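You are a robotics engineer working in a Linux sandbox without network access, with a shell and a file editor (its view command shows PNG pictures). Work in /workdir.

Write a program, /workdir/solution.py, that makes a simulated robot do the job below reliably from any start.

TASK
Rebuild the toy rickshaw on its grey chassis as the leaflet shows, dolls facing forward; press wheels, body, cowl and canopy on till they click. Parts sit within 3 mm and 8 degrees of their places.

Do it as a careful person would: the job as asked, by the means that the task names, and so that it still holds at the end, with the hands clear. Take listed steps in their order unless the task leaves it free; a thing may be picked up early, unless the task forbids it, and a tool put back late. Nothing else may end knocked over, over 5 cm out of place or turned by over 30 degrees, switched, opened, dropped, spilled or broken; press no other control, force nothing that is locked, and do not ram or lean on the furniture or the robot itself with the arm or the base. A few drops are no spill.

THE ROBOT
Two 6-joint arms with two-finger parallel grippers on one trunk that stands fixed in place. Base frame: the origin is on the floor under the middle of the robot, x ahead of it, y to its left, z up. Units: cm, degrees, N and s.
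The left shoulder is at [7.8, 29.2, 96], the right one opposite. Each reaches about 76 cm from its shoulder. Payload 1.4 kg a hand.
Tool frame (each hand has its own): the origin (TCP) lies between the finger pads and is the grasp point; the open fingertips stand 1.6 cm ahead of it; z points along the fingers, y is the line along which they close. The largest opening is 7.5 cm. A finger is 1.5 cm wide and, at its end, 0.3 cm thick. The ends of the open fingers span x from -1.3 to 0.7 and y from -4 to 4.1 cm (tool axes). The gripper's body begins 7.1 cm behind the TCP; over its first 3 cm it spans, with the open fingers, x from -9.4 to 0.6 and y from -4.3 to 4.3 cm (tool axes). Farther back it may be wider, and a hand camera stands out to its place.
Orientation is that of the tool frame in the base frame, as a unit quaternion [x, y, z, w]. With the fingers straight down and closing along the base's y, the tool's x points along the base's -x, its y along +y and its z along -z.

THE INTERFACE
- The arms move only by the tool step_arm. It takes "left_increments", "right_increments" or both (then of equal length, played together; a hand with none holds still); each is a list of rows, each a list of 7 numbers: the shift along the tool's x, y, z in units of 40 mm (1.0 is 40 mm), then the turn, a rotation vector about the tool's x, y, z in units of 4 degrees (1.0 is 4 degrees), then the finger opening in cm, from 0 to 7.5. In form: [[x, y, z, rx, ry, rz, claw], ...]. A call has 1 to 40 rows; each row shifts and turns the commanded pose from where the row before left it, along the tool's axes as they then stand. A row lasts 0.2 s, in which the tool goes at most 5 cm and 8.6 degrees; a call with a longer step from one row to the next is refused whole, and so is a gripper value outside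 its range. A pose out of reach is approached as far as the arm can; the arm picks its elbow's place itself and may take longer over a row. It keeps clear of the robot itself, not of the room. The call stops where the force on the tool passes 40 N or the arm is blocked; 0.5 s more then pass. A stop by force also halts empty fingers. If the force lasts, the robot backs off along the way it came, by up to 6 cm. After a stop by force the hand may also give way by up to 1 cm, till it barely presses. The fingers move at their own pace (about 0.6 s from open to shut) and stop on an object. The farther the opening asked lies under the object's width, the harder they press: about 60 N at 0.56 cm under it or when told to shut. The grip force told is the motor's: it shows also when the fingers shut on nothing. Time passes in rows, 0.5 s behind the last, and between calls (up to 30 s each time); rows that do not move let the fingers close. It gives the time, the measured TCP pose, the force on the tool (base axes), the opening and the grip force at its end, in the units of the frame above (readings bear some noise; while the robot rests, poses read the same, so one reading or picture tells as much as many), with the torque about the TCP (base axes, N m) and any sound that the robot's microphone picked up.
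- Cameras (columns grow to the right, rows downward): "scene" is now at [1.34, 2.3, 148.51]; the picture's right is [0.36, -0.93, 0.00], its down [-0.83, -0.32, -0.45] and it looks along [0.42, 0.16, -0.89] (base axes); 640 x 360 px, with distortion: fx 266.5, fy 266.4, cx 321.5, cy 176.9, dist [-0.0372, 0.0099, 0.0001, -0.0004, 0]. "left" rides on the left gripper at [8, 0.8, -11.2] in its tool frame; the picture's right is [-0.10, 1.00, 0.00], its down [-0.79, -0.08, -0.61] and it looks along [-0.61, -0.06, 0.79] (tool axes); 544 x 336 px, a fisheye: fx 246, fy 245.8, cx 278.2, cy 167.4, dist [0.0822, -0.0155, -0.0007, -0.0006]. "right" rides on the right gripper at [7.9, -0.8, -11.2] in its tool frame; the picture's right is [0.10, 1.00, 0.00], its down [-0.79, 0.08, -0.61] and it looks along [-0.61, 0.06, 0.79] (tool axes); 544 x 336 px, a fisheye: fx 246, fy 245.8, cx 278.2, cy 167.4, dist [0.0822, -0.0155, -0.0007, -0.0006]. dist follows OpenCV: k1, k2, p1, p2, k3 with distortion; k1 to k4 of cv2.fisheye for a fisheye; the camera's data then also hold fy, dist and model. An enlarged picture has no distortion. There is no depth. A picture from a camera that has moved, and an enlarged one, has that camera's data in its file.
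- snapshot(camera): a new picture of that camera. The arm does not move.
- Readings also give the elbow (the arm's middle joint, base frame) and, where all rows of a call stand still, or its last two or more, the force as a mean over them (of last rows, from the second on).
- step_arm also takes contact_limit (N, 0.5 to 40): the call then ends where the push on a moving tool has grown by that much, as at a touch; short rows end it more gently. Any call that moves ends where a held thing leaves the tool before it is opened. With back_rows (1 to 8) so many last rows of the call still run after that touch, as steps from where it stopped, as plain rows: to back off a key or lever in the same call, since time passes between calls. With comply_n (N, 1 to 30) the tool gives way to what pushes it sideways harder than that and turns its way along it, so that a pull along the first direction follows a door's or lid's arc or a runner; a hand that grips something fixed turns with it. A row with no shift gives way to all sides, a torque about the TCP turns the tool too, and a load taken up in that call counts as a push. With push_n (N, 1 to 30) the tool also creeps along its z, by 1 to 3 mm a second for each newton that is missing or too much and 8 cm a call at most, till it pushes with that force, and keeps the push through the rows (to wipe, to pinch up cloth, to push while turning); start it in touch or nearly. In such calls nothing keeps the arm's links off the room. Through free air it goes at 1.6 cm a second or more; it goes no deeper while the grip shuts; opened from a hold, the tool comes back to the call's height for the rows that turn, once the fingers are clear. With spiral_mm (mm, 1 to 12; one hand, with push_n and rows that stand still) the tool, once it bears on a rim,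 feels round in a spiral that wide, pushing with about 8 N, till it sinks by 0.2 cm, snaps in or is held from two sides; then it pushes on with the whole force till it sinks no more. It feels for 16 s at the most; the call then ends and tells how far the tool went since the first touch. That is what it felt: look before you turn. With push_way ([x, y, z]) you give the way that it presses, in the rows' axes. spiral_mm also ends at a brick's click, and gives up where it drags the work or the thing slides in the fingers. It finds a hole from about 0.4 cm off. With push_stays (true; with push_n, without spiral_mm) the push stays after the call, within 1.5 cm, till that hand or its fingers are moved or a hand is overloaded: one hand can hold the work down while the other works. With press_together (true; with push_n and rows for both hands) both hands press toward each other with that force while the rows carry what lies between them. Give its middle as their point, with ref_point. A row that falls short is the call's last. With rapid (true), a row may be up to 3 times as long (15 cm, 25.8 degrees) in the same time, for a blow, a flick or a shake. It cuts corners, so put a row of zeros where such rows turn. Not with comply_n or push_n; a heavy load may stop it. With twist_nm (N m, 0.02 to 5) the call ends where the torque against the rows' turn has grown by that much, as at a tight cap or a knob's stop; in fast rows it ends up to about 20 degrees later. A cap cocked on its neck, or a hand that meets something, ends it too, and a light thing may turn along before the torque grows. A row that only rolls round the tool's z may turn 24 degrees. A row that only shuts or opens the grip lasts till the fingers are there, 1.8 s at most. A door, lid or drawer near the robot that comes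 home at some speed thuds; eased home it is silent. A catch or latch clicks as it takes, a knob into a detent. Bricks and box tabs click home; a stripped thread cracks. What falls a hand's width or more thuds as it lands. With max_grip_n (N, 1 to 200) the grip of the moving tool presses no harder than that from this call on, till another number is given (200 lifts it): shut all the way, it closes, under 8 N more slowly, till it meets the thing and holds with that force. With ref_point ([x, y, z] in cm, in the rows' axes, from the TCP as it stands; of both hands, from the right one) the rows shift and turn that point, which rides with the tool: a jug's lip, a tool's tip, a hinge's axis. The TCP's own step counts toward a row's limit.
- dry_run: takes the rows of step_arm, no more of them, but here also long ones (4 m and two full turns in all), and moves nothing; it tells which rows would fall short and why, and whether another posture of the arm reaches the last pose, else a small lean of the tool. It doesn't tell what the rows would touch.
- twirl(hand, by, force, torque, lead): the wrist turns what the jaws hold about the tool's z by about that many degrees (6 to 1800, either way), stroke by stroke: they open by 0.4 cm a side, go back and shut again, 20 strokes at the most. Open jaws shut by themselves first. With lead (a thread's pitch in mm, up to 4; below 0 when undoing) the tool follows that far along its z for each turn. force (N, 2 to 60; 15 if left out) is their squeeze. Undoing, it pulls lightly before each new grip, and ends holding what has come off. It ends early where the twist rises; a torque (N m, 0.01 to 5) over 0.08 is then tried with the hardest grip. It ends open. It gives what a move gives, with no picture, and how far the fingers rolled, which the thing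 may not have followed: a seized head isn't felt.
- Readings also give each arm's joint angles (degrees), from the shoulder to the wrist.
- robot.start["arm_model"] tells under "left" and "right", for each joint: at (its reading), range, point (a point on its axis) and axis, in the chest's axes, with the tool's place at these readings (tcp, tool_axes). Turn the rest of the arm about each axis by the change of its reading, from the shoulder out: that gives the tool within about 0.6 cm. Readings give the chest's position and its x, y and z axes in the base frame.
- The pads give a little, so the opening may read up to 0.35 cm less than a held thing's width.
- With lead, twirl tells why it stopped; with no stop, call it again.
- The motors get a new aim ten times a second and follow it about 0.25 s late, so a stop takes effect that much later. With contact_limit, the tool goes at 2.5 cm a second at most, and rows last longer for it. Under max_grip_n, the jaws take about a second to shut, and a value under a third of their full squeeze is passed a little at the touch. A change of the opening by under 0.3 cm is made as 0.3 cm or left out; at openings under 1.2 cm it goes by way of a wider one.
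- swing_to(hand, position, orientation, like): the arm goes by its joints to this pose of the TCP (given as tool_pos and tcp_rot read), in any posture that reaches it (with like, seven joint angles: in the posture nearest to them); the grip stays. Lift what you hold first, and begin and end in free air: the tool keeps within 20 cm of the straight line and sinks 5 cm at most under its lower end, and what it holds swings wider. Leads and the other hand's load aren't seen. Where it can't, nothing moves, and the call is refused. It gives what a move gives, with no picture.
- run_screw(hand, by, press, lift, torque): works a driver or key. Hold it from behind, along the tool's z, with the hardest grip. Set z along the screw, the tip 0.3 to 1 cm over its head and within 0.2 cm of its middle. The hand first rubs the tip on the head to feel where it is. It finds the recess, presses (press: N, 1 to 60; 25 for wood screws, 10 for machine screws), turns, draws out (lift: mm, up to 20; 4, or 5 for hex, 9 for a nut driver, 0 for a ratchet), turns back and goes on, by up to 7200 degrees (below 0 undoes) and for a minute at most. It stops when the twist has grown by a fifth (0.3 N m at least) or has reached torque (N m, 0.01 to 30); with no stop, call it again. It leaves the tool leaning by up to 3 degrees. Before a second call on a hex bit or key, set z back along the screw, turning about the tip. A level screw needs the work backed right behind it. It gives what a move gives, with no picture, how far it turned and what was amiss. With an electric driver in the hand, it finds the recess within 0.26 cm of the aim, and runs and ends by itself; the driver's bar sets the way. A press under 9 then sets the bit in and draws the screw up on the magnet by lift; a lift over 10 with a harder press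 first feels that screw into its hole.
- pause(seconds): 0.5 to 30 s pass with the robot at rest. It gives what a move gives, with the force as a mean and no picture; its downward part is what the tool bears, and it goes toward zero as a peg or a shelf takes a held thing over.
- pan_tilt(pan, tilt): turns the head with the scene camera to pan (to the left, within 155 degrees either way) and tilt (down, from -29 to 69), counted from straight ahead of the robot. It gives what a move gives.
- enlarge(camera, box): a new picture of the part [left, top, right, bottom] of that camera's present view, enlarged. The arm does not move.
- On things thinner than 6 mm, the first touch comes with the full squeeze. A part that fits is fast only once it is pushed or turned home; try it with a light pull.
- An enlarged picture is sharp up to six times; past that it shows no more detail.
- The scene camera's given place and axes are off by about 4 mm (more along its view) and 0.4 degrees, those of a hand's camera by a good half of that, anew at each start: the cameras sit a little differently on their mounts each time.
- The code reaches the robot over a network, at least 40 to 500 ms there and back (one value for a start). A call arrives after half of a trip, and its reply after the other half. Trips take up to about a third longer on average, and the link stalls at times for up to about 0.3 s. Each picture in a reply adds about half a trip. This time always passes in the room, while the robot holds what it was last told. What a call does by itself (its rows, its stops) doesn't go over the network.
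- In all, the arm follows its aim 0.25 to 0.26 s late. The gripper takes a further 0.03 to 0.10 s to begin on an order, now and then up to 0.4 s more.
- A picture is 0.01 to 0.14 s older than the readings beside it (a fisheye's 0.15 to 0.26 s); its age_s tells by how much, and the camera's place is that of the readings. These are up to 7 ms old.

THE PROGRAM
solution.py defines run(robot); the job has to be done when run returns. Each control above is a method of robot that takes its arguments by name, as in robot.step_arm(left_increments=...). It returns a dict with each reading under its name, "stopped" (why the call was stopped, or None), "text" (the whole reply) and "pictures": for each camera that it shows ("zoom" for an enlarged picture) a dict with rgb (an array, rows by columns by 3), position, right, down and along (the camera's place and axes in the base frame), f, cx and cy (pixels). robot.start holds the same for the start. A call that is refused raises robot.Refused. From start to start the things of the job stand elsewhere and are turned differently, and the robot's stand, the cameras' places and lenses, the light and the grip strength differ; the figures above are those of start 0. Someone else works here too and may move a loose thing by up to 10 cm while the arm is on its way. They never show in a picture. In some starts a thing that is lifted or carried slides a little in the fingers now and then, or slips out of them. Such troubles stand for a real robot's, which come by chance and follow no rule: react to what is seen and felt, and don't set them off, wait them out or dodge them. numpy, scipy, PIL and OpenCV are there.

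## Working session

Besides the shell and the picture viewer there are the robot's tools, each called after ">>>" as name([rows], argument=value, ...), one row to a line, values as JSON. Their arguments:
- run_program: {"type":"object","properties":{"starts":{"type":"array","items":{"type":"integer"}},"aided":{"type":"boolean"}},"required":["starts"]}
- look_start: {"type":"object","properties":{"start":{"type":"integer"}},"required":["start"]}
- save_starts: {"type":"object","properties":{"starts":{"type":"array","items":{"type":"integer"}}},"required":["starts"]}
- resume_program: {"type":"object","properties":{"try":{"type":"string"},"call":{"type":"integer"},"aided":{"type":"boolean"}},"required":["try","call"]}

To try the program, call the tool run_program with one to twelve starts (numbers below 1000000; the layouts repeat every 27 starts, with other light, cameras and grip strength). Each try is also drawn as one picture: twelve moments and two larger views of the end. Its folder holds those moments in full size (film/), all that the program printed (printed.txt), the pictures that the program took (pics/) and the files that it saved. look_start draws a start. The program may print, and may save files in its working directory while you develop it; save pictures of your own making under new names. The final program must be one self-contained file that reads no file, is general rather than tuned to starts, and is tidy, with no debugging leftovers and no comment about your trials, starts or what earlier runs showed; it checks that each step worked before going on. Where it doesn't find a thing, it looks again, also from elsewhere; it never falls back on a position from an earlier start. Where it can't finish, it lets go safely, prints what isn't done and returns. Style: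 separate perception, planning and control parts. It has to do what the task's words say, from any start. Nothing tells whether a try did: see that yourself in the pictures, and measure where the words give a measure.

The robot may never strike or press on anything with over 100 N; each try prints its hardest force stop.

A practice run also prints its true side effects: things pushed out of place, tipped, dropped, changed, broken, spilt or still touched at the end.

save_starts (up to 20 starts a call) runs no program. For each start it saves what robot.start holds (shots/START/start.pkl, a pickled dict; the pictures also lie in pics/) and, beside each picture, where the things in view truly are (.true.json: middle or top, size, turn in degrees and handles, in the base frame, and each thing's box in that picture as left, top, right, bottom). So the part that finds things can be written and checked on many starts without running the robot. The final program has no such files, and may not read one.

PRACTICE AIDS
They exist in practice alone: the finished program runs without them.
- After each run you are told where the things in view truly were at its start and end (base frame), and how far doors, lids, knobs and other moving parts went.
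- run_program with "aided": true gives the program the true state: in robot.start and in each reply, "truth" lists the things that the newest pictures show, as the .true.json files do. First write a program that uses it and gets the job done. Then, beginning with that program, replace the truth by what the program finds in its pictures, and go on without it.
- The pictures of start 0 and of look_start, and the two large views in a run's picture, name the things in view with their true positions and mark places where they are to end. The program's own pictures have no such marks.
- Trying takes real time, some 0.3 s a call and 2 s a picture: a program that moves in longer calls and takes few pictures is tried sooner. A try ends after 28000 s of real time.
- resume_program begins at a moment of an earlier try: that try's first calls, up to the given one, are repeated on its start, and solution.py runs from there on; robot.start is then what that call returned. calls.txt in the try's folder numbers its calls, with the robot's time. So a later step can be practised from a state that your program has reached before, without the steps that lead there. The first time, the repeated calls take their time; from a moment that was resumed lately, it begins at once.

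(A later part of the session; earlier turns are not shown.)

```bash
cd /workdir && cat src/steps.py
```

```text
from collections import namedtuple
import numpy as np
from geo import *
from rig import *
from plan import *
from eyes import *

UNREAD_GIVE = 0.05  # cm by which two hands that push on each other yield for each newton, unknown to their motors
UNREAD_STRAIN = 0.08  # the share of a wrist's strain that bends it unknown to its motors
MOST_STRAIN = 10.8  # cm that a command may lie beyond the tool
YIELDING = 0.05  # cm by which a pressing hand gives way in one step for each newton from the side
NEAR_VIEWS, FAR_VIEWS = (18, 23, 29, 36, 44), (44, 38, 50, 30)  # cm from a camera to what it sees, the best first
NOSE_DOWN = turn("y", 2.1)  # how a part is held to be let go over its seat, so that its front hardly falls


class Seat(namedtuple("Seat", "carrier local depths clicks lead fall bear via flank top",
                      defaults=[False, 0, -1, 0, (), None, None])):
    """A part's place on another thing. It goes in along its own -z and may touch at the given depths before home.
    Down to the last of them it is led so far ahead along the carrier's x, to pass clear of what stands behind it.
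    Where a push would shake other parts, it is let go when it has no more than so far to fall;
    a part that would bounce is let go while the hand bears down on it by so far.
    Where the fit is too tight to be hit, it is edged in to the last depth by way of some poses,
    or it is let go there, nudged at its flank till it sinks in, and pressed on its top."""

    @property
    def pose(self):
        return self.carrier.pose @ self.local

    def above(self, height, aside=(0, 0), led=True):
        return self.carrier.pose @ shift(self.lead * led) @ self.local @ shift(*aside, height)

    def in_sight(self, thing):
        """The point and the radius of a picture that shows a part on its way in."""
        return apply(self.pose, thing.shape.middle * [1, 1, 0.5] + 0.5 * UP), max(thing.shape.reach + 1.5, 5)

    def offset(self, thing):
        """By how many cm and degrees a thing is off this place."""
        nearest = thing.shape.nearest_alike(self.pose, thing.pose)
        return norm(apply(nearest, thing.shape.middle) - thing.middle), angle_between(nearest, thing.pose)

    def spin(self, thing):
        """By how many degrees a thing is turned about this place's axis."""
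        return wrap(heading((inv(self.pose) @ thing.pose)[:3, 0]), 360 / thing.shape.alike)

    def bears(self, thing):
        """Whether a thing stands in this place, however it is turned about its axis."""
        upright = angle_to(self.pose[:3, 2], thing.pose[:3, 2]) < 5.5
        return thing.found and thing.parent is self.carrier and self.offset(thing)[0] < 0.24 and upright

    def holds(self, thing, degrees):
        return self.bears(thing) and self.offset(thing)[1] < degrees


class Worker:
    """What the hands can do with a thing."""

    def __init__(self, rig, eyes):
        self.rig, self.eyes = rig, eyes

    def go(self, hand, goal, still=0, together=False):
        """Moves a hand through the room. Unless they work together, the other one makes way if it has to."""
        width, room, mate = max(hand.width, hand.claw), Room(hand), self.rig.other(hand)
        arrived = arm_spheres(hand, goal, hand.solve(goal)[0], width, room.load)
        to_load = 9 if mate.load is None else mate.load.shape.gap(mate.load.pose, arrived, 9)
        hindered = min(gap_between(arrived, room.mate), to_load) < self.rig.berth - 0.5
        for berth in (self.rig.berth, 9):
            route = Room(hand).route(goal, width, berth) if together or not hindered else None
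            if route is None and not together:
                self.make_way(mate, arrived)
                route = Room(hand).route(goal, width, berth)
            route = route or Room(hand).route(goal, width, 3)
            if route is None:
                self.get_free(hand)
                route = Room(hand).route(goal, width, 1.5, 0.6)
            if route is None:
                raise Trouble(f"the {hand.side} hand has no free way")
            if not hand.move(*route, cm=3 if hand.load else 4, still=still):
                return
        self.rig.disturbed = True
        raise Trouble(f"the {hand.side} hand was stopped on its way")

    def get_free(self, hand):
        """Eases a hand out of a tight place."""
        way = Room(hand).way_out(hand.width)
        if way:
            hand.move(*way, cm=1)

    def make_way(self, hand, spheres):
        self.get_free(hand)
        outward = np.sign(hand.chain.base[1]) * hand.chain.signs[0]
        room = Room(hand)
        goals = [hand.chain.pose(room.raised(hand.joints + [outward * swing, 0, 0, 0, 0, 0], height))
                 for swing in (15, 30, 45) for height in (1, 6, 14)]
        for goal in [*(goals if hand.load else []), self.parking(hand), *goals]:
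            own = arm_spheres(hand, goal, hand.solve(goal)[0], hand.width, room.load)
            if gap_between(own, spheres) > self.rig.berth and room.gaps(goal, hand.width, room.load) > 1.5:
                route = room.route(goal, hand.width) or room.route(goal, hand.width, 3)
                if route:
                    hand.move(*route)
                    return

    def parking(self, hand):
        x, y, _ = hand.chain.base
        return shift(x + 20, y + 5 * np.sign(y), self.rig.level + 24) @ turn("y", 180)

    def view(self, hand, point, wish, distances=NEAR_VIEWS, keep_off=None):
        """Brings a hand's camera to where it sees a point, clear also of some spheres; tells whether it could."""
        room, later = Room(hand), Room(hand)
        if keep_off is not None:
            later.mate = np.vstack([later.mate, keep_off])
        for berth in (self.rig.berth, 3.5):
            for goal, _ in zip(viewpoints(hand, point, wish, distances, later, berth), range(4)):
                route = room.route(goal, max(hand.width, hand.claw), berth)
                if route and not hand.move(*route, still=3):
                    return True
        return False

    def watch(self, hand, tools, point, points, screens):
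        """Has the other hand look at a point from across the sight of one that is to work there at some poses,
        and so that screens hide few of some points."""
        own = unit((point - apply(tools[0], hand.camera.local[:3, 3])) * [1, 1, 0])
        working = np.vstack(arm_spheres(hand, tools, hand.solve(tools)[0], hand.width + SPARE, hand.load_spheres()))

        def wish(sights):
            return 5 * ((sights @ own) ** 2 + sights[:, 2] ** 2) + 6 * hidden(points, sights, screens)

        self.view(self.rig.other(hand), point, wish, keep_off=working)

    def rise(self, hand, height=11):
        """Lifts a hand that is down among the things."""
        room = Room(hand)
        lack = height - room.heights(hand.tool.pose, hand.width)
        if lack > 1:
            route = room.route(hand.chain.pose(room.raised(hand.joints, lack)), hand.width, 1.5)
            hand.move(*(route or [hand.tool.pose]))

    def back_off(self, hand, distance=3.5):
        hand.move(hand.tool.pose @ shift(z=-distance), cm=1.5, still=3)

    def hover(self, thing, step):
        """The grasp, drawn back till the fingers are well clear of the thing."""
        backs = step.grasp @ pose(np.outer(-np.arange(3, 8.0), UP))
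        clear = thing.shape.gap(np.eye(4), hand_spheres(backs, step.hand.claw)) > 1.2
        return backs[np.argmax(clear) if clear.any() else -1]

    def neighbours(self, thing, within):
        return [other for other in self.rig.things if other.found and other is not thing and not other.holder
                and other.shape.reach < 10 and norm(other.middle - thing.middle) < within]

    def take(self, thing, step):
        hand = step.hand
        thing.failures.append((hand, step.grasp))
        hand.claw = min(7.5, step.width + 2.4)
        self.go(hand, thing.pose @ self.hover(thing, step), still=3)
        radius = max(thing.shape.reach + 1.5, 5)
        seen = self.eyes.measure(hand, [thing, *self.neighbours(thing, radius + 1)], radius=radius)[0]
        if seen is False:
            thing.failures.pop()
            thing.found = False
            raise Trouble(f"the {thing.name} is not where it was")
        goal = thing.pose @ step.grasp
        blocked = Room(hand, thing.members).gaps(goal, step.width + TIGHT, table=False) < -0.1
        if blocked or not seen or hand.solve(goal)[1] < 1:
            return
        self.close_in(thing, step)
        thing.attach(hand.tool)
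        thing.loosen(spread((0.08, 0.12, 0.05), 2, step.grasp))
        self.know_pinch(thing, step)
        thing.failures.pop()
        hand.move(shift(z=2.5) @ hand.tool.pose, cm=1.2, still=3)
        self.check_hold(thing)

    def close_in(self, thing, step):
        """From hovering to a grip that has the width of the pinch."""
        hand = step.hand
        hand.claw = opening = Room(hand, thing.members, alone=True).opening(thing.pose @ step.grasp, step.width)
        hand.move(thing.pose @ step.grasp @ shift(z=-2), cm=2, still=3, contact_limit=10)
        self.eyes.measure(hand, [thing])
        goal = thing.pose @ step.grasp
        hand.creep(goal, 0.1, 5)
        if hand.miss(goal) < 0.35:
            hand.grip(0)
            hand.gripped = hand.width
            if abs(hand.width + PAD_GIVE - step.width) < 0.22:
                return
            hand.grip(opening)
        self.back_off(hand, 4.5)
        thing.loosen(spread(0.4, 6, pose(thing.shape.middle)))
        thing.found = bool(thing.holder) or len(thing.failures) % 2 == 1
        raise Trouble(f"the {thing.name} was not gripped as planned")

    def know_pinch(self, thing, step):
        """The pads have centred the thing between them and turned it square."""
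        now = inv(thing.local)
        miss = pose_twist(inv(step.grasp) @ now)
        square = step.grasp @ twist_pose(miss * [1, 0, 1, 0, 1, 0])
        if thing.shape.round:
            axial = pose(square[:3, 3], frame_along(UP, square[:3, 1]))
            self.rig.belief.tell(step.hand.tool, thing, inv(square) @ axial, (1, 0.04, 1), (1, 20, 20), axial)
        else:
            self.rig.belief.tell(step.hand.tool, thing, np.eye(4), (1, 0.04, 1), (1, 20, 1.5), square)

    def check_hold(self, thing):
        """Measures a thing in the hand; if it can't be made out there, it is put down to be sought anew."""
        picture = thing.holder.picture(thing.middle, thing.shape.reach + 1.5)
        seen = self.eyes.take_in(picture, thing.holder, thing)
        if seen is None:
            thing.loosen(thing.play(0.3, 6))
        elif not seen and not self.eyes.find_swung(picture, thing):
            self.let_down(thing)
            raise Trouble(f"the {thing.name} was not held as it should be")

    def let_down(self, thing):
        """Lowers a thing over a free spot till it touches, however it is held, and lets go of it."""
        hand, heights = thing.holder, np.arange(2 * thing.shape.reach + 1, 0.2, -0.4)
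        spot = dropping_spot(hand, thing)
        if spot is None:
            raise Trouble(f"there is no room for the {thing.name}")
        self.go(hand, shift(z=heights[0]) @ spot, still=3)
        for height in heights[1:]:
            if not hand.creep(shift(z=height) @ spot, 0.25, 2):
                break
        thing.attach(self.rig.table)
        thing.found = False
        hand.grip(hand.width + 1.5)
        self.back_off(hand, 6)

    def put(self, thing, step):
        hand = step.hand
        self.go(hand, shift(z=2.5) @ step.place @ inv(thing.local), still=3)
        self.may_have_slid(thing)
        self.check_hold(thing)
        goal = step.place @ inv(thing.local)
        if not hand.creep(shift(z=0.4) @ goal, 0.2, 2) and hand.miss(goal) > 0.65:
            hand.move(shift(z=4) @ hand.tool.pose, cm=1.5)
            self.rig.disturbed = True
            raise Trouble(f"something lies where the {thing.name} was to be put")
        free = hand.force
        for _ in range(6):
            aim = hand.aim
            self.rig.drive({hand: hand.steps_to_aim(shift(z=-0.15) @ aim)})
            if (hand.force - free)[2] > 2:
                break
        self.release(thing, self.rig.table, aim)
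        thing.loosen(spread((0.1, 0.1, 0.05), 2, thing.upright_frame()))
        if self.eyes.measure(hand, [thing])[0] is False:
            thing.found = False
            raise Trouble(f"the {thing.name} is not where it was put")

    def may_have_slid(self, thing):
        thing.loosen(thing.play(0.06, 1.5))

    def release(self, thing, onto, aim):
        hand = thing.holder
        self.rig.drive({hand: hand.steps_to_aim(aim)})
        thing.attach(onto)
        hand.grip(Room(hand, thing.members, alone=True).opening(hand.tool.pose, hand.width + PAD_GIVE))
        self.back_off(hand)

    def hand_over(self, thing, step):
        giver, taker = thing.holder, step.hand
        self.go(giver, step.place @ inv(thing.local), still=1)
        self.may_have_slid(thing)
        self.check_hold(thing)
        taker.claw = min(7.5, step.width + 2.0)
        thing.failures.append((taker, step.grasp))
        self.go(taker, thing.pose @ self.hover(thing, step), still=3, together=True)
        for hand in (taker, giver):
            self.eyes.measure(hand, [thing, self.rig.other(hand).tool], radius=thing.shape.reach + 3)
        self.close_in(thing, step)
        thing.failures.pop()
        thing.attach(taker.tool)
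        giver.grip(giver.width + 0.8)
        self.back_off(giver, 4.5)
        thing.loosen(spread(0.1, 2.5, step.grasp))
        self.check_hold(thing)

    def bring(self, thing, purpose):
        """Gets a thing into a hand, held as a purpose needs it."""
        for _ in range(10):
            if not thing.found:
                raise Trouble(f"the {thing.name} is not found")
            hands = [hand for hand in self.rig.hands if hand.load in (None, thing)]
            step = Ways(self.rig, thing, purpose, hands).next_step()
            if step is None:
                break
            if step.kind == "keep":
                return step.hand
            {"take": self.take, "put": self.put, "pass": self.hand_over}[step.kind](thing, step)
        return None

    def lay(self, thing, choices):
        """Puts a thing down at the best of some places; tells whether there was a way.
        Each choice holds places at which the thing lies alike, and their costs."""
        places = np.concatenate([places for places, _ in choices])

        def costs(hand, grasps):
            return np.vstack([visit_costs(hand, thing.shape, grasps, some) + extra[:, None] for some, extra in choices])

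        hand = self.bring(thing, lambda hand, grasps: costs(hand, grasps).min(0))
        if hand:
            held = present_grasp(thing)
            widths = held.width.repeat(len(places))
            left = Room(hand, alone=True).crowding(costs(hand, held)[:, 0], places @ held.pose, widths)
            if np.isfinite(left.min()):
                self.put(thing, Step("put", hand, held.pose[0], held.width[0], places[left.argmin()]))
                return True
        return False

    def set_aside(self, thing):
        """Puts a thing down on a free spot away from where it is, in whichever steady way it can, and best upright."""
        choices = []
        for rest, steadiness in thing.shape.rests:
            places, costs = free_places(self.rig, thing, rest @ inv(thing.free_spin())) if steadiness >= 8 else ([], [])
            if len(places):
                near = norm(apply(places, thing.shape.middle) - thing.middle) < 12
                choices.append((places, costs + 6 * near + penalty(steadiness, 18, 8) + 3 * (rest[2, 2] < 0.9)))
        if not (choices and self.lay(thing, choices)):
            raise Trouble(f"the {thing.name} can't be put aside")

    def hindrance(self, thing, purpose):
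        """A thing in a hand, or a loose one nearby, without which there would be a way."""
        for hand in self.rig.hands:
            if hand.load not in (None, thing):
                return hand.load
        for other in sorted(self.neighbours(thing, 16), key=lambda other: norm(other.middle - thing.middle)):
            if other.parent is self.rig.table and other.members == [other] and other.shape.pinches:
                other.found = False
                step = Ways(self.rig, thing, purpose, self.rig.hands).next_step()
                other.found = True
                if step:
                    return other
        return None

    def fetch(self, thing, purpose):
        """Like `bring`, but what hinders is first put aside if there is no other way."""
        for _ in range(3):
            hand = self.bring(thing, purpose)
            hindrance = None if hand else self.hindrance(thing, purpose)
            if hindrance is None:
                break
            self.set_aside(hindrance)
        if hand is None:
            thing.found = bool(thing.holder)
            raise Trouble(f"no grasp of the {thing.name} will do")
        return hand

    def look_at_seat(self, hand, thing, seat):
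        """Measures a part at its seat with both cameras; tells whether one of them saw it, and the vehicle is there."""
        things = [*self.carriers(seat), thing]
        seen = [self.eyes.measure(who, things, *seat.in_sight(thing)) for who in (hand, self.rig.other(hand))]
        return any(each[-1] for each in seen) and not all(each[0] is False for each in seen)

    @staticmethod
    def carriers(seat):
        carrier = seat.carrier
        return [carrier.parent, carrier] if isinstance(carrier.parent, Thing) else [carrier]

    def line_up(self, thing, seat, aim):
        """From hovering over its seat, brings a thing to just short of its last touch, guided by both cameras.
        Tells whether it came there freely."""
        hand = thing.holder

        def look():
            if not self.look_at_seat(hand, thing, seat):
                hand.move(seat.above(seat.depths[0] + 2.5) @ inv(thing.local), cm=1.5, still=3)
                thing.loosen(thing.play(0.6, 15))
                raise Trouble(f"the {thing.name} is not seen at its place")

        self.may_have_slid(thing)
        look()
        for depth in seat.depths:
            edgewise = len(seat.via) and depth == seat.depths[-1]
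            near = seat.above(depth + 0.35, aim) @ inv(thing.local)
            if not (self.edge_in(thing, seat) if edgewise else hand.creep(near, 0.2, 2)):
                return False
            for _ in range(3):
                look()
                goal = seat.above(depth + 0.15, aim, depth > seat.depths[-1]) @ inv(thing.local)
                aside = norm(((goal - hand.tool.pose)[:3, 3] @ seat.pose[:3, :3])[:2])
                if not hand.creep(goal, 0.055):
                    return False
                if aside < 0.15:
                    break
        return True

    def edge_in(self, thing, seat):
        """Lets one side of a part in first and leans it on the vehicle, which gives way, till the other follows."""
        hand, free = thing.holder, thing.holder.force
        stopped = hand.move(*(seat.pose @ seat.via @ inv(thing.local)), cm=0.12, degrees=1.5, still=2, contact_limit=14)
        self.jostled(seat, 0.25)
        return not stopped and (hand.force - free)[2] < 4.5

    def jostled(self, seat, cm):
        """The vehicle may have been pushed by so much at a seat."""
        base = self.carriers(seat)[0]
        base.loosen(spread((cm, cm, 0.03), (0.3, 0.3, 0.6 + 5 * cm), inv(base.pose) @ seat.pose))

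    def push_home(self, hand, grasp, seat, aim, misses):
        """Pushes along the seat's axis in small steps and eases off again; tells whether the part went home.
        The hand steers against the give of its arm, unless the other one holds the carrier: then that one does.
        Where the part bears on the rim is added to `misses`."""
        holder, rig, depth = seat.carrier.holder, self.rig, seat.depths[-1]
        axis, free, clicks, across = seat.pose[:3, 2], hand.force, rig.clicks, np.zeros(3)
        slack = {who: inv(who.tool.read) @ who.aim for who in (hand, holder) if who}
        anchor, home, push, strain, touches = holder and holder.tool.pose, False, 0, np.zeros(6), []
        height = (inv(seat.pose) @ hand.tool.pose @ inv(grasp))[2, 3]
        for _ in range(40):
            astray = pose_twist(inv(hand.tool.pose) @ seat.above(height, aim, led=False) @ grasp)
            steering = 1.2 if across.any() else 0.65 * (not holder or push < 2 and height > depth - 0.2)
            advance = (0.3 if push > 8 else 0.2) / (1 + across @ across / 12)
            onward = pose(YIELDING * across - advance * axis) @ hand.aim @ twist_pose(steering * astray)
            moves = {hand: hand.steps_to_aim(onward)}
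            if holder:
                lag = pose_twist(inv(holder.tool.pose) @ anchor) + UNREAD_STRAIN * strain
                moves[holder] = holder.steps_to_aim(holder.aim @ twist_pose(lag * (2 if push > 2.5 else 1)), 3)
            stopped = rig.drive(moves)
            push, (*aside, height) = (hand.force - free) @ axis, (inv(seat.pose) @ hand.tool.pose @ inv(grasp))[:3, 3]
            across = (hand.force - free - push * axis) * (seat.clicks and not holder and push > 3)
            if holder:
                height += UNREAD_GIVE * push
                strain = pose_twist(inv(holder.tool.read @ slack[holder]) @ holder.aim)
            if push > 1.5 and height > depth - 0.25:
                touches.append(aside)
            deep = height < max(0.3, 0.5 * depth)
            bottomed = height < seat.fall or deep and push > (3 if height < 0.08 else 9)
            home = rig.clicks > clicks if seat.clicks else bottomed
            most = 33 if deep else 12 if height < depth - 0.25 else 6.5
            if home or stopped or norm(strain[:3]) > MOST_STRAIN or push > most:
                break
        self.ease_off(slack, lambda: (hand.force - free) @ axis < 0)
        misses += touches[:1]
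        return home

    def ease_off(self, slack, is_eased):
        """Takes the commanded poses of some hands back, by stages, to the slack that they have without a load."""
        ends = {hand: hand.tool.read @ rest for hand, rest in slack.items()}
        for stages in range(int(max(norm((hand.aim - end)[:3, 3]) for hand, end in ends.items()) / 2.5) + 1, 0, -1):
            self.rig.drive({hand: hand.steps_to_aim(blend(hand.aim, end, 1 / stages)) for hand, end in ends.items()})
            if is_eased():
                break

    def withdraw(self, thing, seat):
        entered = (inv(seat.pose) @ thing.pose)[2, 3] < seat.depths[-1] + 0.1
        way = [seat.above(seat.depths[-1] + 0.6, led=False), seat.above(seat.depths[0] + 0.9)]
        thing.holder.move(*(way[0 if entered else 1:] @ inv(thing.local)), cm=1, still=3)
        thing.loosen(thing.play(0.05, 4))
        self.jostled(seat, 0.1)

    def insert(self, thing, seat):
        """Brings a held thing into its seat and lets go of it."""
        hand, rig, misses = thing.holder, self.rig, []
        self.go(hand, seat.above(seat.depths[0] + 1.6) @ inv(thing.local), still=3, together=True)
        clicks, pops, cramps = rig.clicks, rig.pops, rig.cramps

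        def has_clicked():
            """Only against the other hand can the part itself be pulled off again."""
            return rig.clicks - clicks > (rig.pops - pops) * bool(seat.carrier.holder)

        for _ in range(8):
            aim = likeliest_aim(misses)
            home = self.line_up(thing, seat, aim) and self.push_home(hand, inv(thing.local), seat, aim, misses)
            if has_clicked() if seat.clicks else home:
                self.release(thing, seat.carrier, pose(-seat.bear * seat.pose[:3, 2]) @ hand.aim)
                self.jostled(seat, 0.08)
                if seat.clicks and not has_clicked():
                    thing.attach(rig.table)
                    thing.found = False
                    raise Trouble(f"the {thing.name} came off again")
                return
            self.withdraw(thing, seat)
            if hand.solve(seat.above(0) @ inv(thing.local))[1] < 1:
                raise Trouble(f"the place of the {thing.name} has moved out of reach")
            if rig.cramps > cramps and not seat.carrier.holder:
                raise Trouble("the arms are too near each other")
        thing.failures.append((hand, inv(thing.local)))
        raise Trouble(f"the {thing.name} does not go home")

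    def drop_in(self, thing, seat):
        """Lets a part go on the rim of its seat and nudges it with the open fingers till it sinks in."""
        hand, feet = thing.holder, thing.shape.corners[thing.shape.corners[:, 2] < 0.01]
        self.go(hand, seat.above(seat.depths[0] + 1.6) @ inv(thing.local), still=3, together=True)
        if not self.line_up(thing, seat._replace(local=seat.local @ NOSE_DOWN), (0.4 * seat.lead, 0)):
            self.withdraw(thing, seat)
            raise Trouble(f"the {thing.name} meets something on its way down")
        flanking, width = pose(seat.flank, inv(thing.local)[:3, :3]) @ shift(z=-1), hand.width
        thing.attach(seat.carrier)
        hand.grip(width + 1.3)
        for nudge in (0.1, 0.15, 0.2, 0.25, None):
            thing.loosen(spread(0.2, (4, 3, 1)))
            self.jostled(seat, 0.03)
            thing.found = self.look_at_seat(hand, thing, seat)
            off = inv(seat.pose) @ thing.pose
            sunk, roll = apply(off, feet)[:, 2].max() < 0.41, np.degrees(off[2, 1])
            if sunk or abs(roll) < 1.3 or not (thing.found and nudge):
                break
            level = seat.pose @ shift(y=apply(off, seat.flank)[1])
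            hand.move(level @ flanking, cm=0.7, still=1)
            hand.move(level @ shift(y=np.sign(roll) * ((hand.width - width) / 2 + nudge)) @ flanking, cm=0.1, still=1)
            hand.move(level @ flanking, cm=0.3, still=2)
        hand.move(shift(z=4) @ hand.tool.pose, cm=1.2, still=3)
        if not (thing.found and sunk and norm(off[:2, 3]) < 0.27):
            raise Trouble(f"the {thing.name} does not sink into its place")

    def press_on(self, hand, thing, seat):
        """Presses a part that lies in its seat home with the fingertips."""
        tips = pose(axes=(inv(seat.pose) @ hand.tool.pose)[:3, :3]) @ shift(*-FINGERTIP)
        top = Seat(seat.carrier, seat.local @ pose(seat.top), (1.0,), True)
        hand.grip(3)
        hand.move(top.above(1.6) @ tips, cm=1.5, still=3)
        home = hand.creep(top.above(0.7) @ tips, 0.15) and self.push_home(hand, tips, top, (0, 0), [])
        hand.move(top.above(3) @ tips, cm=0.7, still=3)
        self.jostled(seat, 0.3)
        if not home:
            thing.loosen(spread(0.1, 1))
            raise Trouble(f"the {thing.name} does not click")

    def straighten(self, thing, seat, ends, measure):
        """Turns a thing that stands askew in its seat, by pushing on one of its ends with the shut fingertips.
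        `measure` finds it anew and tells whether it was seen. Tells whether a hand could get at it."""
        spin = seat.spin(thing)
        ways = -np.radians(spin) * np.cross(UP, ends) @ thing.pose[:3, :3].T
        options = [(*poke(hand, thing, end, way), hand, way) for hand in self.rig.hands if hand.load is None
                   for end, way in zip(apply(thing.pose, ends), ways)]
        cost, tool, hand, way = min(options, key=lambda option: option[0])
        if not np.isfinite(cost):
            return False
        start, hand.claw, pushed = inv(seat.pose) @ tool, 0, 0
        self.go(hand, tool @ shift(z=-4), still=1)
        screens = [(other.shape, other.pose) for other in seat.carrier.members if other is not thing]
        self.watch(hand, np.array([tool, tool @ shift(z=-4)]), thing.middle, thing.surface,
                   [*screens, (hand.tool.shape, tool)])
        self.look_at_seat(hand, thing, seat)
        free = (hand.creep(seat.pose @ start @ shift(z=-1.5), 0.2) and self.look_at_seat(hand, thing, seat)
                and hand.creep(seat.pose @ start, 0.1))
        while free and pushed < 1 + 0.7 / norm(way) and measure() and seat.spin(thing) * np.sign(spin) > 2.5:
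            pushed += 0.75 * seat.spin(thing) / spin
            hand.move(pose(pushed * way) @ seat.pose @ start, cm=0.1, still=2)
        hand.move(seat.pose @ start, cm=0.3, still=1)
        self.back_off(hand, 4)
        return True
```

```bash
cd /workdir && cat src/spot.py src/vision.py
```

```text
import cv2
import numpy as np
from numpy.lib.stride_tricks import sliding_window_view
from scipy.spatial import ConvexHull
from geo import *
from vision import *
from parts import HEAD


def resemblance(seen, colours):
    """How much tones, taken relative to the table's, look like each of some colours lit from above: from 0 to 1."""
    wanted = 0.75 * (tones(colours) - tones(COLOURS["table"]))
    off, strength, hue = seen[..., None, :] - wanted, norm(wanted[:, 1:]), unit(wanted[:, 1:] + 1e-6)
    paler, beside = np.sum(off[..., 1:] * hue, -1), off[..., 1] * hue[:, 1] - off[..., 2] * hue[:, 0]
    misfit = ((off[..., 0] / 0.33) ** 2 + (paler / (0.07 + 0.35 * strength)) ** 2
              + (beside / (0.07 + 0.15 * strength)) ** 2)
    return np.exp(-0.5 * misfit) * np.clip(norm(seen)[..., None] / (norm(wanted) + 1e-3) * 4 - 0.8, 0, 1)


def bareness(seen):
    """How much such tones look like the table, a tray or a faint shadow on them."""
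    return np.clip((seen[..., 0] + 0.45) / 0.35, 0, 1) * np.clip((0.4 - norm(seen[..., 1:])) / 0.2, 0, 1)


def swollen(image, pixels):
    return cv2.dilate(image, cv2.getStructuringElement(cv2.MORPH_ELLIPSE, (2 * int(pixels) + 1,) * 2))


def edge_maps(picture, slack):
    """For sixteen directions, how clearly the picture grows lighter that way within so many pixels of each one."""
    slopes = np.dstack(np.gradient(picture.blurred(1)[..., 0])[::-1])
    turned = (slopes @ axes for axes in np.float32(turn("z", np.arange(16) * 22.5)[:, :2, :2]))
    clear = (np.maximum(each[..., 0] - 1.2 * np.abs(each[..., 1]) - 0.004, 0) for each in turned)
    return np.array([cv2.GaussianBlur(swollen(each / (each + 0.015), slack), (0, 0), slack / 2) for each in clear])


def facing(picture, shape, poses, others):
    """For some turns of a doll about its axis, how well its skin and hair lie where the picture shows them."""
    head, steps = apply(poses[0], HEAD), np.linspace(-0.75, 0.75, 30)
    disc = np.array([(a, b, 0) for a in steps for b in steps if np.hypot(a, b) < 0.75])
    rays = unit(head + disc @ frame_along(head, (0, 1, 0)).T)
    rays = rays[first_hits(others, rays)[0] > norm(head)]
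    white = np.median(picture.tones[picture.tones[..., 0] >= np.percentile(picture.tones[..., 0], 80)], 0)
    warmth = (picture.sample(picture.pixels(rays)[None])[0] - white) @ (0, 1, -1) if len(rays) else np.zeros(0)
    skin = [np.all(first_hits([(shape, t)], rays)[1] == COLOURS["skin"], 1) for t in poses]
    return skin @ np.clip((warmth - 0.22) / 0.12, -1, 1)


class Overview:
    """A picture of the table from above, made ready for seeking things in it. Poses are in the camera's frame."""

    STRIDE = 3

    def __init__(self, picture, table, known):
        self.picture = picture
        self.pixels = np.stack(np.meshgrid(*(np.arange(1, size, self.STRIDE) for size in picture.size)), -1)
        self.rays = picture.rays(self.pixels)
        self.update(table, known)
        self.scale = picture.focal[0] / np.percentile(self.distances(self.rays, 0), 30)
        coarse, size = picture.sample(self.pixels, picture.blurred(1.4)), self.scale / self.STRIDE
        white = np.median(coarse[(coarse[..., 0] >= np.percentile(coarse[..., 0], 65))], 0)
        light = cv2.morphologyEx(coarse[..., 0], cv2.MORPH_CLOSE, np.ones((int(9 * size),) * 2))
        light = cv2.GaussianBlur(np.maximum(light, white[0] - 0.3), (0, 0), 2 * size)
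        self.tones = picture.tones - white
        self.tones[..., 0] += white[0] - cv2.resize(light, tuple(picture.size))

    def update(self, table, known):
        """`table` is a level pose on the table's top; `known` holds the shapes and poses of what is known there."""
        self.table, self.known = table, known
        self.cover = first_hits(known, self.rays.reshape(-1, 3))[0].reshape(self.rays.shape[:2])

    def distances(self, rays, height):
        """How far along each ray it is to this height over the table."""
        return (self.table[:3, 3] @ self.table[:3, 2] + height) / np.minimum(rays @ self.table[:3, 2], -0.05)

    def shows(self, points, margin=4):
        """Which points are in the picture and not behind anything known."""
        pixels = self.picture.pixels(points)
        cells = np.clip(pixels // self.STRIDE, 0, np.array(self.cover.shape[::-1]) - 1).astype(int)
        return self.picture.inside(pixels, margin) & (self.cover[cells[..., 1], cells[..., 0]] > norm(points) - 1)

    def seen(self, pixels, blur):
        return self.picture.sample(pixels, cv2.GaussianBlur(self.tones, (0, 0), blur))

    def spots(self, shape, likely, count):
        """Rays toward the patches that have the colours and the size of a shape. `likely` is a test for points."""
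        size, distances = shape.reach * self.scale / self.STRIDE, self.distances(self.rays, 1.2)
        alike = resemblance(self.seen(self.pixels, 1), shape.main_colours).astype(np.float32)
        ends = np.rint(2 * size * (1 + turn("z", np.arange(0, 180, 15))[:, None, :2, 0] * [[1], [-1]])).astype(int)
        rods = [cv2.line(np.zeros((int(4 * size) + 2,) * 2, np.uint8), *map(tuple, pair.tolist()), 1) for pair in ends]
        too_long = np.max([cv2.morphologyEx(swollen(alike, 1), cv2.MORPH_OPEN, rod) for rod in rods], 0)
        alike -= too_long.reshape(alike.shape)
        alike = np.maximum(alike, 0) * (1 - swollen(np.uint8(self.cover < distances + 1), 1))[..., None]
        near, far = (cv2.GaussianBlur(alike, (0, 0), share * size).reshape(alike.shape) for share in (0.35, 1.3))
        merit = np.sqrt(np.maximum(near - far, 0)).mean(-1)
        peaks = (merit >= swollen(merit, 0.6 * size)) & (merit > 0.12)
        peaks[peaks] = likely(apply(inv(self.table), self.rays[peaks] * distances[peaks, None]))
        return self.rays[peaks][np.argsort(-merit[peaks])[:count]]

    def guesses(self, shape, ray):
        """Tries a shape in each rest and heading near a ray; gives merits and poses, the best first."""
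        cell, inner, slide = shape.reach / 10, 12, 7
        axes, distance = frame_along(ray, (0, 1, 0)), self.distances(ray, 1.2)
        steps = np.arange(-inner - slide, inner + slide + 1) * cell
        rays = unit(ray * distance + steps[:, None, None] * axes[:, 0] + steps[:, None] * axes[:, 1])
        pixels = self.picture.pixels(rays)
        seen = self.seen(pixels, max(0.5, 0.35 * cell * self.scale))
        seen[..., 0] -= np.clip(np.percentile(seen[..., 0], 55), -0.3, 0)
        colours, kinds = np.unique(shape.colours, axis=0, return_inverse=True)
        layers = np.dstack([resemblance(seen, colours), bareness(seen)])
        cover = first_hits(self.known, rays.reshape(-1, 3))[0].reshape(rays.shape[:2])
        cover[~self.picture.inside(pixels)] = 0
        layers[np.isfinite(cover), -1] = 0.75
        layers[cover < distance + 1, :-1] = 0.25
        windows = sliding_window_view(layers, (2 * inner + 1,) * 2, (0, 1)).reshape((2 * slide + 1) ** 2, -1)
        shifts, core = (rays[rim:-rim, rim:-rim].reshape(-1, 3) for rim in (inner, slide))
        found = []
        for rest, _ in shape.rests:
            height = apply(rest, shape.middle)[2] + 0.2
            alike = (shape.alike or 24) if abs(rest[2, 2]) > 0.9 else 1
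            for turned in pose(axes=self.table[:3, :3]) @ turn("z", np.arange(0, 360 / alike, 15)) @ rest:
                turned[:3, 3] = -turned[:3, :3] @ shape.middle
                t = pose(ray * self.distances(ray, height)) @ turned
                depth, solid = shape.cast(inv(t)[:3, 3], core @ t[:3, :3])
                within = np.isfinite(depth)
                ring = swollen(np.uint8(within).reshape(2 * inner + 1, -1), 2).ravel() - within
                inside = (kinds.ravel()[solid] == np.arange(len(colours))[:, None]) * within
                merits = (windows[:, :inside.size] @ inside.ravel() / within.sum()
                          * (windows[:, inside.size:] @ ring / ring.sum()))
                best = shifts[merits.argmax()]
                found.append((merits.max() + 0.03 * (rest[2, 2] > 0.9),
                              pose(best * self.distances(best, height)) @ turned))
        return sorted(found, key=lambda entry: -entry[0])

    def sharpened(self, picture, shape, guesses):
        """Slides guesses to where their outlines stand out best in a sharper picture; keeps the unlike ones."""
        scale, found, unlike = picture.focal[0] / norm(apply(guesses[0][1], shape.middle)), [], []
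        maps = edge_maps(picture, (0.06 + 0.025 * shape.reach) * scale)
        steps = np.rint(np.linspace(-1.4, 1.4, 25) * scale)
        slides = np.stack(np.meshgrid(steps, steps), -1).reshape(-1, 2)
        for merit, t in guesses[:70]:
            outline = Outline(picture, shape, t, (), 50)
            if merit > 0.55 * guesses[0][0] and outline.distinct.sum() > 5:
                ways = np.rint(heading(outline.outward * np.sign(outline.contrast[:, :1])) / 22.5).astype(int) % 16
                pixels = np.clip(outline.pixel + slides[:, None], 0, picture.size - 1).astype(int)
                gains = np.average(maps[ways, pixels[..., 1], pixels[..., 0]], 1, outline.weight * outline.distinct)
                gains -= 0.04 * norm(slides) / scale
                middle = apply(t, shape.middle)
                ray = picture.rays(picture.pixels(middle) + slides[gains.argmax()])
                slide = ray * (middle @ self.table[:3, 2]) / (ray @ self.table[:3, 2]) - middle
                found.append(((merit + 2 * gains.max()) / 3, pose(slide) @ t))
        for merit, t in sorted(found, key=lambda entry: -entry[0]):
            if all(angle_between(t, shape.nearest_alike(other, t)) > 50 for _, other in unlike):
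                unlike.append((merit, t))
        return unlike

    def proof(self, picture, shape, guesses, doubt):
        """Fits guesses in a sharper picture. Gives the best fit, marked as `sure` or not, or None if none is good.
        `doubt` is that of the table's pose."""
        fits, guesses = [], self.sharpened(picture, shape, guesses)
        for count, (likeness, t) in enumerate(guesses[:10]):
            best = max((fit.agreement for fit, *_ in fits), default=None)
            settled = best and (best < min(0.12 * count, 0.5) or best > 0.95 and likeness < 0.85 * guesses[0][0])
            if settled or likeness < 0.6 * guesses[0][0]:
                break
            middle = apply(t, shape.middle)
            level = inv(t) @ pose(middle, self.table[:3, :3])
            sight = inv(t) @ pose(middle, frame_along(middle, (0, 1, 0)))
            lever = adjoint(inv(t @ level) @ self.table)
            unsure, aside = np.sqrt(np.diag(lever @ doubt @ lever.T)), 0.1 + 0.04 * shape.reach
            covariance = spread((aside, aside, 0.35 + 1.2 * unsure[2]), 0, sight)
            covariance += spread(0, (*(2 + 4 / shape.reach + np.degrees(unsure[3:5])), 8), level)
            fit = best_fit(picture, shape, t, covariance, self.known)
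            chief, colours = self.colouring(shape, fit.pose)
            if chief > 0.28 and fit.extent > 2 * shape.reach and self.has_room(shape, fit.pose):
                fits.append((fit, likeness, chief, colours))
            elif not fits and count > 3:
                break
        if not fits:
            return None
        first, *looks = max(fits, key=lambda entry: entry[0].merit)
        if shape.flip:
            flipped = first.pose @ shape.flip[0]
            fits.append((Fit(picture, shape, flipped, spread(0.12, 1.5), self.known, flipped, 0.15), *looks))
        ratings = np.array([(fit.merit - 0.5) * fit.extent / first.extent + 0.3 * (likeness + colours) + self.marks(fit)
                            for fit, likeness, _, colours in fits])
        best, likeness, chief, _ = fits[ratings.argmax()]
        rivals = [shape.turn_between(fit.pose, best.pose) > 35 for fit, *_ in fits]
        merit = best.merit * min(1, 0.25 + best.extent / Outline(picture, shape, best.pose).weight.sum())
        best.sure = bool(merit > 0.78 and np.all(ratings[rivals] < ratings.max() - 0.08))
        return best if merit > 0.72 or merit > 0.5 and merit + 0.5 * (chief + likeness) > 1.25 else None

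    def marks(self, fit):
        """How much it speaks for a fit that the picture shows what tells a shape's top from its underside."""
        marks = fit.shape.flip and Outline(fit.picture, fit.shape.flip[1], fit.pose,
                                           [(fit.shape, fit.pose), *self.known])
        return 0.13 * marks.weight.sum() * (marks.search(4).agreement() - 0.3) if marks and len(marks) > 5 else 0

    def colouring(self, shape, t):
        """How well the picture shows a shape's colours at a pose: its chief colour, and all of them."""
        middle, steps = apply(t, shape.middle), np.linspace(-shape.reach, shape.reach, 45)
        axes = frame_along(middle, (0, 1, 0))
        rays = unit(middle + steps[:, None, None] * axes[:, 0] + steps[:, None] * axes[:, 1]).reshape(-1, 3)
        depth, colours = first_hits([(shape, t)], rays)
        shown = (depth < first_hits(self.known, rays)[0]) & self.picture.inside(self.picture.pixels(rays))
        if not shown.any():
            return 0, 0
        colours, kinds = np.unique(colours[shown], axis=0, return_inverse=True)
        seen = self.seen(self.picture.pixels(rays[shown])[None], 0.5)[0]
        alike = resemblance(seen, colours)[np.arange(shown.sum()), kinds.ravel()]
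        chief = np.all(colours == shape.main_colours[0], 1)[kinds.ravel()]
        return alike[chief].sum() / (chief.sum() + 0.05 * len(chief)), alike.mean()

    def has_room(self, shape, t):
        """Whether a shape can be at a pose, and is mostly in sight there."""
        skin = np.column_stack([apply(t, shape.skin[:, :3]), shape.skin[:, 3]])
        return self.shows(skin[:, :3]).mean() > 0.6 and all(other.gap(at, skin) > -0.45 for other, at in self.known)

    def ridges(self, sign):
        """For eight directions, how much each pixel looks like a thin bright (1) or dark (-1) line on pale ground."""
        light, width, maps = self.tones[..., 0], max(2.0, (0.3 + 0.08 * sign) * self.scale), []
        offsets = np.stack(np.meshgrid(*[np.arange(-12, 13)] * 2, 0), -1)[:, :, 0]
        for axes in turn("z", np.arange(8) * 22.5)[:, :3, :3]:
            along, across, _ = np.moveaxis(offsets @ axes, -1, 0)
            strips = [np.exp(-0.5 * (along / 3) ** 2 - 0.5 * ((across - side * width) / 0.6) ** 2)
                      for side in (0, -1, 1)]
            middle, *sides = (cv2.filter2D(light, -1, strip / strip.sum()) for strip in strips)
            ridge = np.maximum(np.min(sign * (middle - np.array(sides)), 0) - 0.008, 0)
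            maps.append(np.float32(ridge / (ridge + 0.015) * (np.min(sides, 0) > -0.35)))
        return np.maximum(maps - np.roll(maps, 4, 0), 0)

    def traces(self, shape, headings):
        """The poses in which a standing shape's lines and prints suit the picture best, with the share that is seen."""
        sign, points, tangents = shape.lines
        layers = [*self.ridges(sign),
< truncated lines 236-301 >
..."down"], data["along"]]).T))
        self.focal = np.array([data["f"], data.get("fy", data["f"])])
        self.centre = np.array([data["cx"], data["cy"]])
        self.fisheye = np.asarray(data["dist"]) if data.get("model") == "fisheye" else None
        self.size = np.array(self.rgb.shape[1::-1])
        self.tones, self.blurs = tones(cv2.GaussianBlur(self.rgb.astype(np.float32), (0, 0), 0.6)), {}

    def _bend(self, angle):
        return angle * (1 + sum(k * angle ** (2 * i + 2) for i, k in enumerate(self.fisheye)))

    def pixels(self, points):
        """Pixels of points given in the camera's frame."""
        if self.fisheye is None:
            return points[..., :2] / np.maximum(points[..., 2:], 1e-3) * self.focal + self.centre
        out = np.linalg.norm(points[..., :2], axis=-1, keepdims=True) + 1e-9
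        angle = np.minimum(np.arctan2(out, points[..., 2:]), 1.7)
        return points[..., :2] / out * self._bend(angle) * self.focal + self.centre

    def rays(self, pixels):
        """Unit rays, in the camera's frame, through pixels."""
        flat = (np.asarray(pixels, float) - self.centre) / self.focal
        if self.fisheye is None:
            return unit(np.concatenate([flat, np.ones_like(flat[..., :1])], -1))
        bent = np.linalg.norm(flat, axis=-1, keepdims=True) + 1e-9
        angles = np.linspace(0, 1.6, 400)
        angle = np.interp(bent, self._bend(angles), angles)
        return np.concatenate([flat / bent * np.sin(angle), np.cos(angle)], -1)

    def blurred(self, pixels):
        level = int(round(2 * np.log2(max(pixels, 0.5))))
        if level not in self.blurs:
            self.blurs[level] = cv2.GaussianBlur(self.tones, (0, 0), 2 ** (level / 2))
        return self.blurs[level]

    def inside(self, pixels, margin=2):
        return np.all((pixels > margin) & (pixels < self.size - 1 - margin), -1)

    def sample(self, pixels, image=None):
        pixels = pixels.astype(np.float32)
        return cv2.remap(self.tones if image is None else image, pixels[..., 0], pixels[..., 1], cv2.INTER_LINEAR,
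                         borderMode=cv2.BORDER_REPLICATE)


def first_hits(placed, rays):
    """Depth and colour of what each ray from the camera meets; `placed` holds (shape, pose in the camera)."""
    depth, colour = np.full(len(rays), np.inf), np.tile(np.array(COLOURS["table"], float), (len(rays), 1))
    for shape, t in placed:
        hit, solid = shape.cast(inv(t)[:3, 3], rays @ t[:3, :3])
        nearer = hit < depth
        depth[nearer], colour[nearer] = hit[nearer], shape.colours[solid[nearer]]
    return depth, colour


CLEAR_EDGE = 0.45  # the rating from which an edge counts in full


class Outline:
    """The edges of a shape that a picture should show, and how well the picture shows an edge beside each."""

    def __init__(self, picture, shape, t, others=(), most=420):
        point = apply(t, shape.point)
        ray = unit(point)
        local = ray @ t[:3, :3]
        facing_a, facing_b = -np.sum(shape.face_a * local, 1), -np.sum(shape.face_b * local, 1)
        rim = facing_a * facing_b < 0
        index = np.flatnonzero(rim | (shape.sharp & (facing_a > 0) & (facing_b > 0)))
        across = np.cross(shape.tangent[index], local[index])
        weight = np.linalg.norm(across, axis=1) * shape.length[index] * shape.trust[index]
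        across = unit(across)
        across *= np.where(np.sum(across * (shape.face_a + shape.face_b)[index], 1) < 0, -1, 1)[:, None]
        normal = across @ t[:3, :3].T
        point = point[index] + normal * shape.radius[index, None]
        keep = np.flatnonzero(picture.inside(picture.pixels(point), 4) & (point[:, 2] > 1) & (weight > 0.01))
        if len(keep) > 2 * most:
            weight *= len(keep) / (2 * most)
            keep = keep[np.linspace(0, len(keep) - 1, 2 * most).astype(int)]
        index, point, normal, weight = index[keep], point[keep], normal[keep], weight[keep]
        distance = np.linalg.norm(point, axis=1)
        rays = unit(np.vstack([point + 0.045 * normal, point - 0.045 * normal]))
        depth, colour = first_hits([(shape, t), *others], rays)
        depth = depth.reshape(2, -1) - distance
        contrast = -np.diff(tones(colour).reshape(2, -1, 3), axis=0)[0]
        distinct = np.linalg.norm(contrast, axis=1) > 0.25
        rim = rim[index]
        seen = (depth[0] > np.where(rim, -0.03, -0.25)) & (depth[1] > -0.45) & (depth[1] < 0.45)
        seen &= distinct | ~rim | (depth[0] > 0.15)
        glancing = rim & shape.sharp[index] & (np.maximum(facing_a, facing_b)[index] < 0.25)
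        weight *= np.where(distinct, 1.0, 0.3) * np.where(glancing, 0.4, 1.0)
        self.index, self.weight, self.distinct, self.rim = index[seen], weight[seen], distinct[seen], rim[seen]
        self.point, self.normal, self.contrast = point[seen], normal[seen], contrast[seen]
        self.local_point, self.local_normal = apply(inv(t), self.point), self.normal @ t[:3, :3]
        levers = np.cross(self.local_point, self.local_normal) * [1, 1, shape.alike > 0]
        self.slopes = np.hstack([self.local_normal, levers])
        self.picture = picture
        self.pixel = picture.pixels(self.point)
        tangent = unit(picture.pixels(self.point + 0.01 * np.cross(self.normal, unit(self.point))) - self.pixel)
        outward = (picture.pixels(self.point + 0.01 * self.normal) - self.pixel) / 0.01
        outward -= tangent * np.sum(outward * tangent, 1, keepdims=True)
        self.scale = np.linalg.norm(outward, axis=1)
        self.tangent, self.outward = tangent, unit(outward)

    def __len__(self):
        return len(self.index)

    def doubt(self, covariance):
        """By how many cm the outline may be off if the pose has this covariance."""
        return np.sqrt(np.average(np.sum(self.slopes @ covariance * self.slopes, 1), weights=self.weight))

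    def search(self, span):
        """Rates each step, up to `span` pixels to both sides of each point, as a place for its edge."""
        self.span = span = int(np.ceil(span)) + 3
        steps = np.arange(-span, span + 1)
        line = self.pixel[:, None] + steps[:, None] * self.outward[:, None]
        width = np.clip(0.07 * np.median(self.scale), 1.0, 3.0)
        strips = [self.picture.sample(line + s * width * self.tangent[:, None]) for s in (-1, 0, 1)]
        slope = gaussian_filter1d(sum(strips) / 3, 0.9, axis=1, order=1, mode="nearest")
        plain = np.linalg.norm(slope, axis=2)
        signed = np.einsum("nsc,nc->ns", slope, unit(self.contrast))
        doubt = np.interp(np.linalg.norm(self.contrast, axis=1), [0.25, 0.5, 0.9], [1.0, 0.7, 0.25])
        strength = np.maximum(signed, doubt[:, None] * plain)
        askew = np.linalg.norm(strips[2] - strips[0], axis=2) / (2 * width)
        clear = np.maximum(strength - 0.8 * askew - 0.004, 0)
        full = 0.012 + 0.03 * np.sum(self.contrast ** 2, 1, keepdims=True)
        peak = strength >= maximum_filter1d(strength, 3, axis=1)
        self.rating = np.where(peak & self.picture.inside(line, 1), clear / (clear + full), 0)
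        self.rating[:, [0, -1]] = 0
        bend = np.minimum(np.roll(strength, 1, 1) + np.roll(strength, -1, 1) - 2 * strength, -1e-9)
        self.place = steps + np.clip((np.roll(strength, 1, 1) - np.roll(strength, -1, 1)) / (2 * bend), -0.5, 0.5)
        return self

    def offsets(self, t):
        """How many pixels outward each edge point lies if the shape stands at `t`."""
        moved = apply(t, self.local_point)
        return np.sum((self.picture.pixels(moved) - self.pixel) * self.outward, 1)

    def match(self, offsets, slack):
        """For each point, the way in pixels to its likeliest edge, and that edge's merit."""
        gap = self.place - offsets[:, None]
        merit = self.rating ** 2 * np.exp(-0.5 * (gap / slack) ** 2)
        best = merit.argmax(1)[:, None]
        return np.take_along_axis(gap, best, 1)[:, 0], np.take_along_axis(merit, best, 1)[:, 0]

    def likeness(self, poses, slack):
        """For each pose, how well the colours `slack` cm within and beyond the outline differ as they should."""
        chosen = np.flatnonzero(self.distinct)
        chosen = chosen[::1 + len(chosen) // 70]
        points = self.local_point[chosen] + np.multiply.outer((slack, -slack), self.local_normal[chosen])
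        pixels = self.picture.pixels(apply(poses.astype(np.float32), points.reshape(-1, 3).astype(np.float32)))
        image = self.picture.blurred(0.4 * slack * np.median(self.scale))
        beyond, within = np.split(self.picture.sample(pixels, image), 2, 1)
        contrast, weight = self.contrast[chosen], self.weight[chosen]
        found = np.einsum("mnc,nc->mn", beyond - within, unit(contrast).astype(np.float32))
        return found / (np.abs(found) + 0.3 * norm(contrast)) @ weight / (weight.sum() + 1e-9)

    def agreement(self, t=None):
        """The share of the outline that has an edge right on it."""
        gap = self.place - (0 if t is None else self.offsets(t)[:, None])
        slack = np.maximum(1.2, 0.04 * self.scale)[:, None]
        found = np.max(np.minimum(self.rating / CLEAR_EDGE, 1) * (np.abs(gap) < slack), 1)
        return float(self.weight @ found / (self.weight.sum() + 1e-9))


SCATTER = np.vstack([np.zeros(6), np.random.default_rng(0).normal(size=(1999, 6))])


def scan(outline, shape, guess, covariance, count):
    """Tries ever nearer poses about a guess; gives the one whose colours look most like the picture, and how like."""
    middle = pose(shape.middle)
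    root = np.linalg.cholesky(adjoint(inv(middle)) @ covariance @ adjoint(inv(middle)).T + 1e-10 * np.eye(6))
    best = np.zeros((1, 6))
    for slack, width, share in ((0.3, 1.4, 1), (0.2, 0.45, 3), (0.12, 0.15, 5)):
        tries = np.resize(best, (count // share, 6)) + width * SCATTER[:count // share]
        twists = tries @ root.T
        poses = guess @ middle @ pose(twists[:, :3], rot(twists[:, 3:])) @ inv(middle)
        merit = outline.likeness(poses, slack) - 0.004 * np.sum(tries ** 2, 1)
        best = tries[np.argsort(-merit)[:6]]
    return poses[merit.argmax()], merit.max()


def alignments(outline, covariance):
    """A few small and unlike twists of a shape that bring much of its outline onto edges of the picture."""
    doubt, scale = outline.doubt(covariance), np.median(outline.scale)
    root = np.linalg.cholesky(covariance + 1e-10 * np.eye(6)) * min(1, 0.3 / doubt)
    outline.search(np.clip(3.2 * doubt, 0.15, 1) * scale)
    slopes = (outline.slopes * outline.scale[:, None] @ root).astype(np.float32)
    weight, steps = outline.weight / outline.weight.sum(), outline.rating.shape[1]
    best = np.zeros((1, 6))
    for slack, width, count, kept in ((0.09, 1.3, 2000, 8), (0.06, 0.35, 1000, 8), (0.04, 0.12, 660, 3)):
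        reach = max(1, slack * scale)
        bell = -0.5 * (np.arange(-int(2.5 * reach), int(2.5 * reach) + 1) / reach) ** 2
        found = np.exp(grey_dilation(np.log(np.minimum(outline.rating / CLEAR_EDGE, 1) + 1e-9), structure=bell[None]))
        found[:, [0, -1]] = 0
        tries = np.resize(best, (count, 6)) + width * SCATTER[:count]
        offsets = tries.astype(np.float32) @ slopes.T
        places = np.clip((offsets + outline.span + 0.5).astype(np.int32), 0, steps - 1) + steps * np.arange(len(found))
        merit = found.ravel()[places] @ weight - 0.004 * np.sum(tries ** 2, 1)
        order, chosen = np.argsort(-merit)[:300], []
        while len(order) and len(chosen) < kept:
            chosen.append(order[0])
            order = order[(offsets[order] - offsets[order[0]]) ** 2 @ weight > (0.07 * scale) ** 2]
        best = tries[chosen]
    return best[merit[chosen] > merit.max() - 0.08] @ root.T


class Fit:
    """The pose near `start` that suits both a shape's edges in a picture and a guess with its covariance."""

    def __init__(self, picture, shape, guess, covariance, others, start, slack):
        self.picture, self.shape, self.guess, self.others = picture, shape, guess, others
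        self.pose, self.information, self.stiffness = start, np.zeros((6, 6)), np.linalg.inv(covariance)
        for slack in np.geomspace(slack, 0.042, 2 + (slack > 0.13)):
            self._settle(slack)

    def _settle(self, slack):
        outline = Outline(self.picture, self.shape, self.pose, self.others)
        self.extent, self.agreement = outline.weight.sum(), 0.0
        if len(outline) < 6:
            return
        scale = np.median(outline.scale)
        outline.search(max(3.0, 2.5 * slack * scale))
        slopes = np.column_stack([outline.slopes, outline.rim]) * outline.scale[:, None]
        swelling = 0.0
        for narrowing in (1.0, 0.8, 0.6, 0.5, 0.4):
            reach = max(0.9, narrowing * slack * scale)
            gap, merit = outline.match(outline.offsets(self.pose) + swelling * slopes[:, 6], reach)
            weight = merit * outline.weight / (0.3 + (0.012 * scale) ** 2 + 0.1 * reach ** 2)
            normal, pull = (slopes.T * weight) @ slopes, slopes.T @ (weight * gap)
            firmness = 1 / (0.012 ** 2 + (0.3 / scale) ** 2)
            normal[6, 6] += firmness
            pull[6] -= firmness * swelling
            self.information = normal[:6, :6] - np.outer(normal[6, :6], normal[6, :6]) / normal[6, 6]
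            normal[:6, :6] += self.stiffness
            pull[:6] -= self.stiffness @ self.twist
            step = np.linalg.solve(normal, pull)
            self.pose, swelling = self.pose @ twist_pose(step[:6]), swelling + step[6]
        self.agreement = outline.agreement(self.pose)

    @property
    def twist(self):
        return pose_twist(inv(self.guess) @ self.pose)

    @property
    def surprise(self):
        """How many standard deviations the fit lies from the guess."""
        return float(np.sqrt(self.twist @ self.stiffness @ self.twist))

    @property
    def merit(self):
        return self.agreement - 0.004 * self.surprise ** 2


def best_fit(picture, shape, guess, covariance, others):
    """The best of the fits that begin at the guess, where the colours point, and where nearby edges do."""
    fit = functools.partial(Fit, picture, shape, guess, covariance, others)
    outline = Outline(picture, shape, guess, others, 130)
    doubt = outline.doubt(covariance) if len(outline) > 5 else 0
    slack = np.clip(2 * doubt, 0.1, 0.22)
    fits = [fit(guess, slack)]

    def best():
        return max((each for each in fits if each.extent >= 0.7 * fits[0].extent), key=lambda each: each.merit)

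    if fits[0].agreement < 0.9 and doubt > 0.1 and outline.distinct.sum() > 8:
        fits.append(fit(scan(outline, shape, guess, covariance, 2000 if doubt > 0.25 else 600)[0], slack))
    if best().agreement < 0.9 and doubt > 0.03:
        near = best().pose if doubt > 0.3 else guess
        outline = Outline(picture, shape, near, others, 130)
        if len(outline) > 5:
            fits += [fit(near @ twist_pose(twist), 0.1) for twist in alignments(outline, covariance)]
    return best()
```

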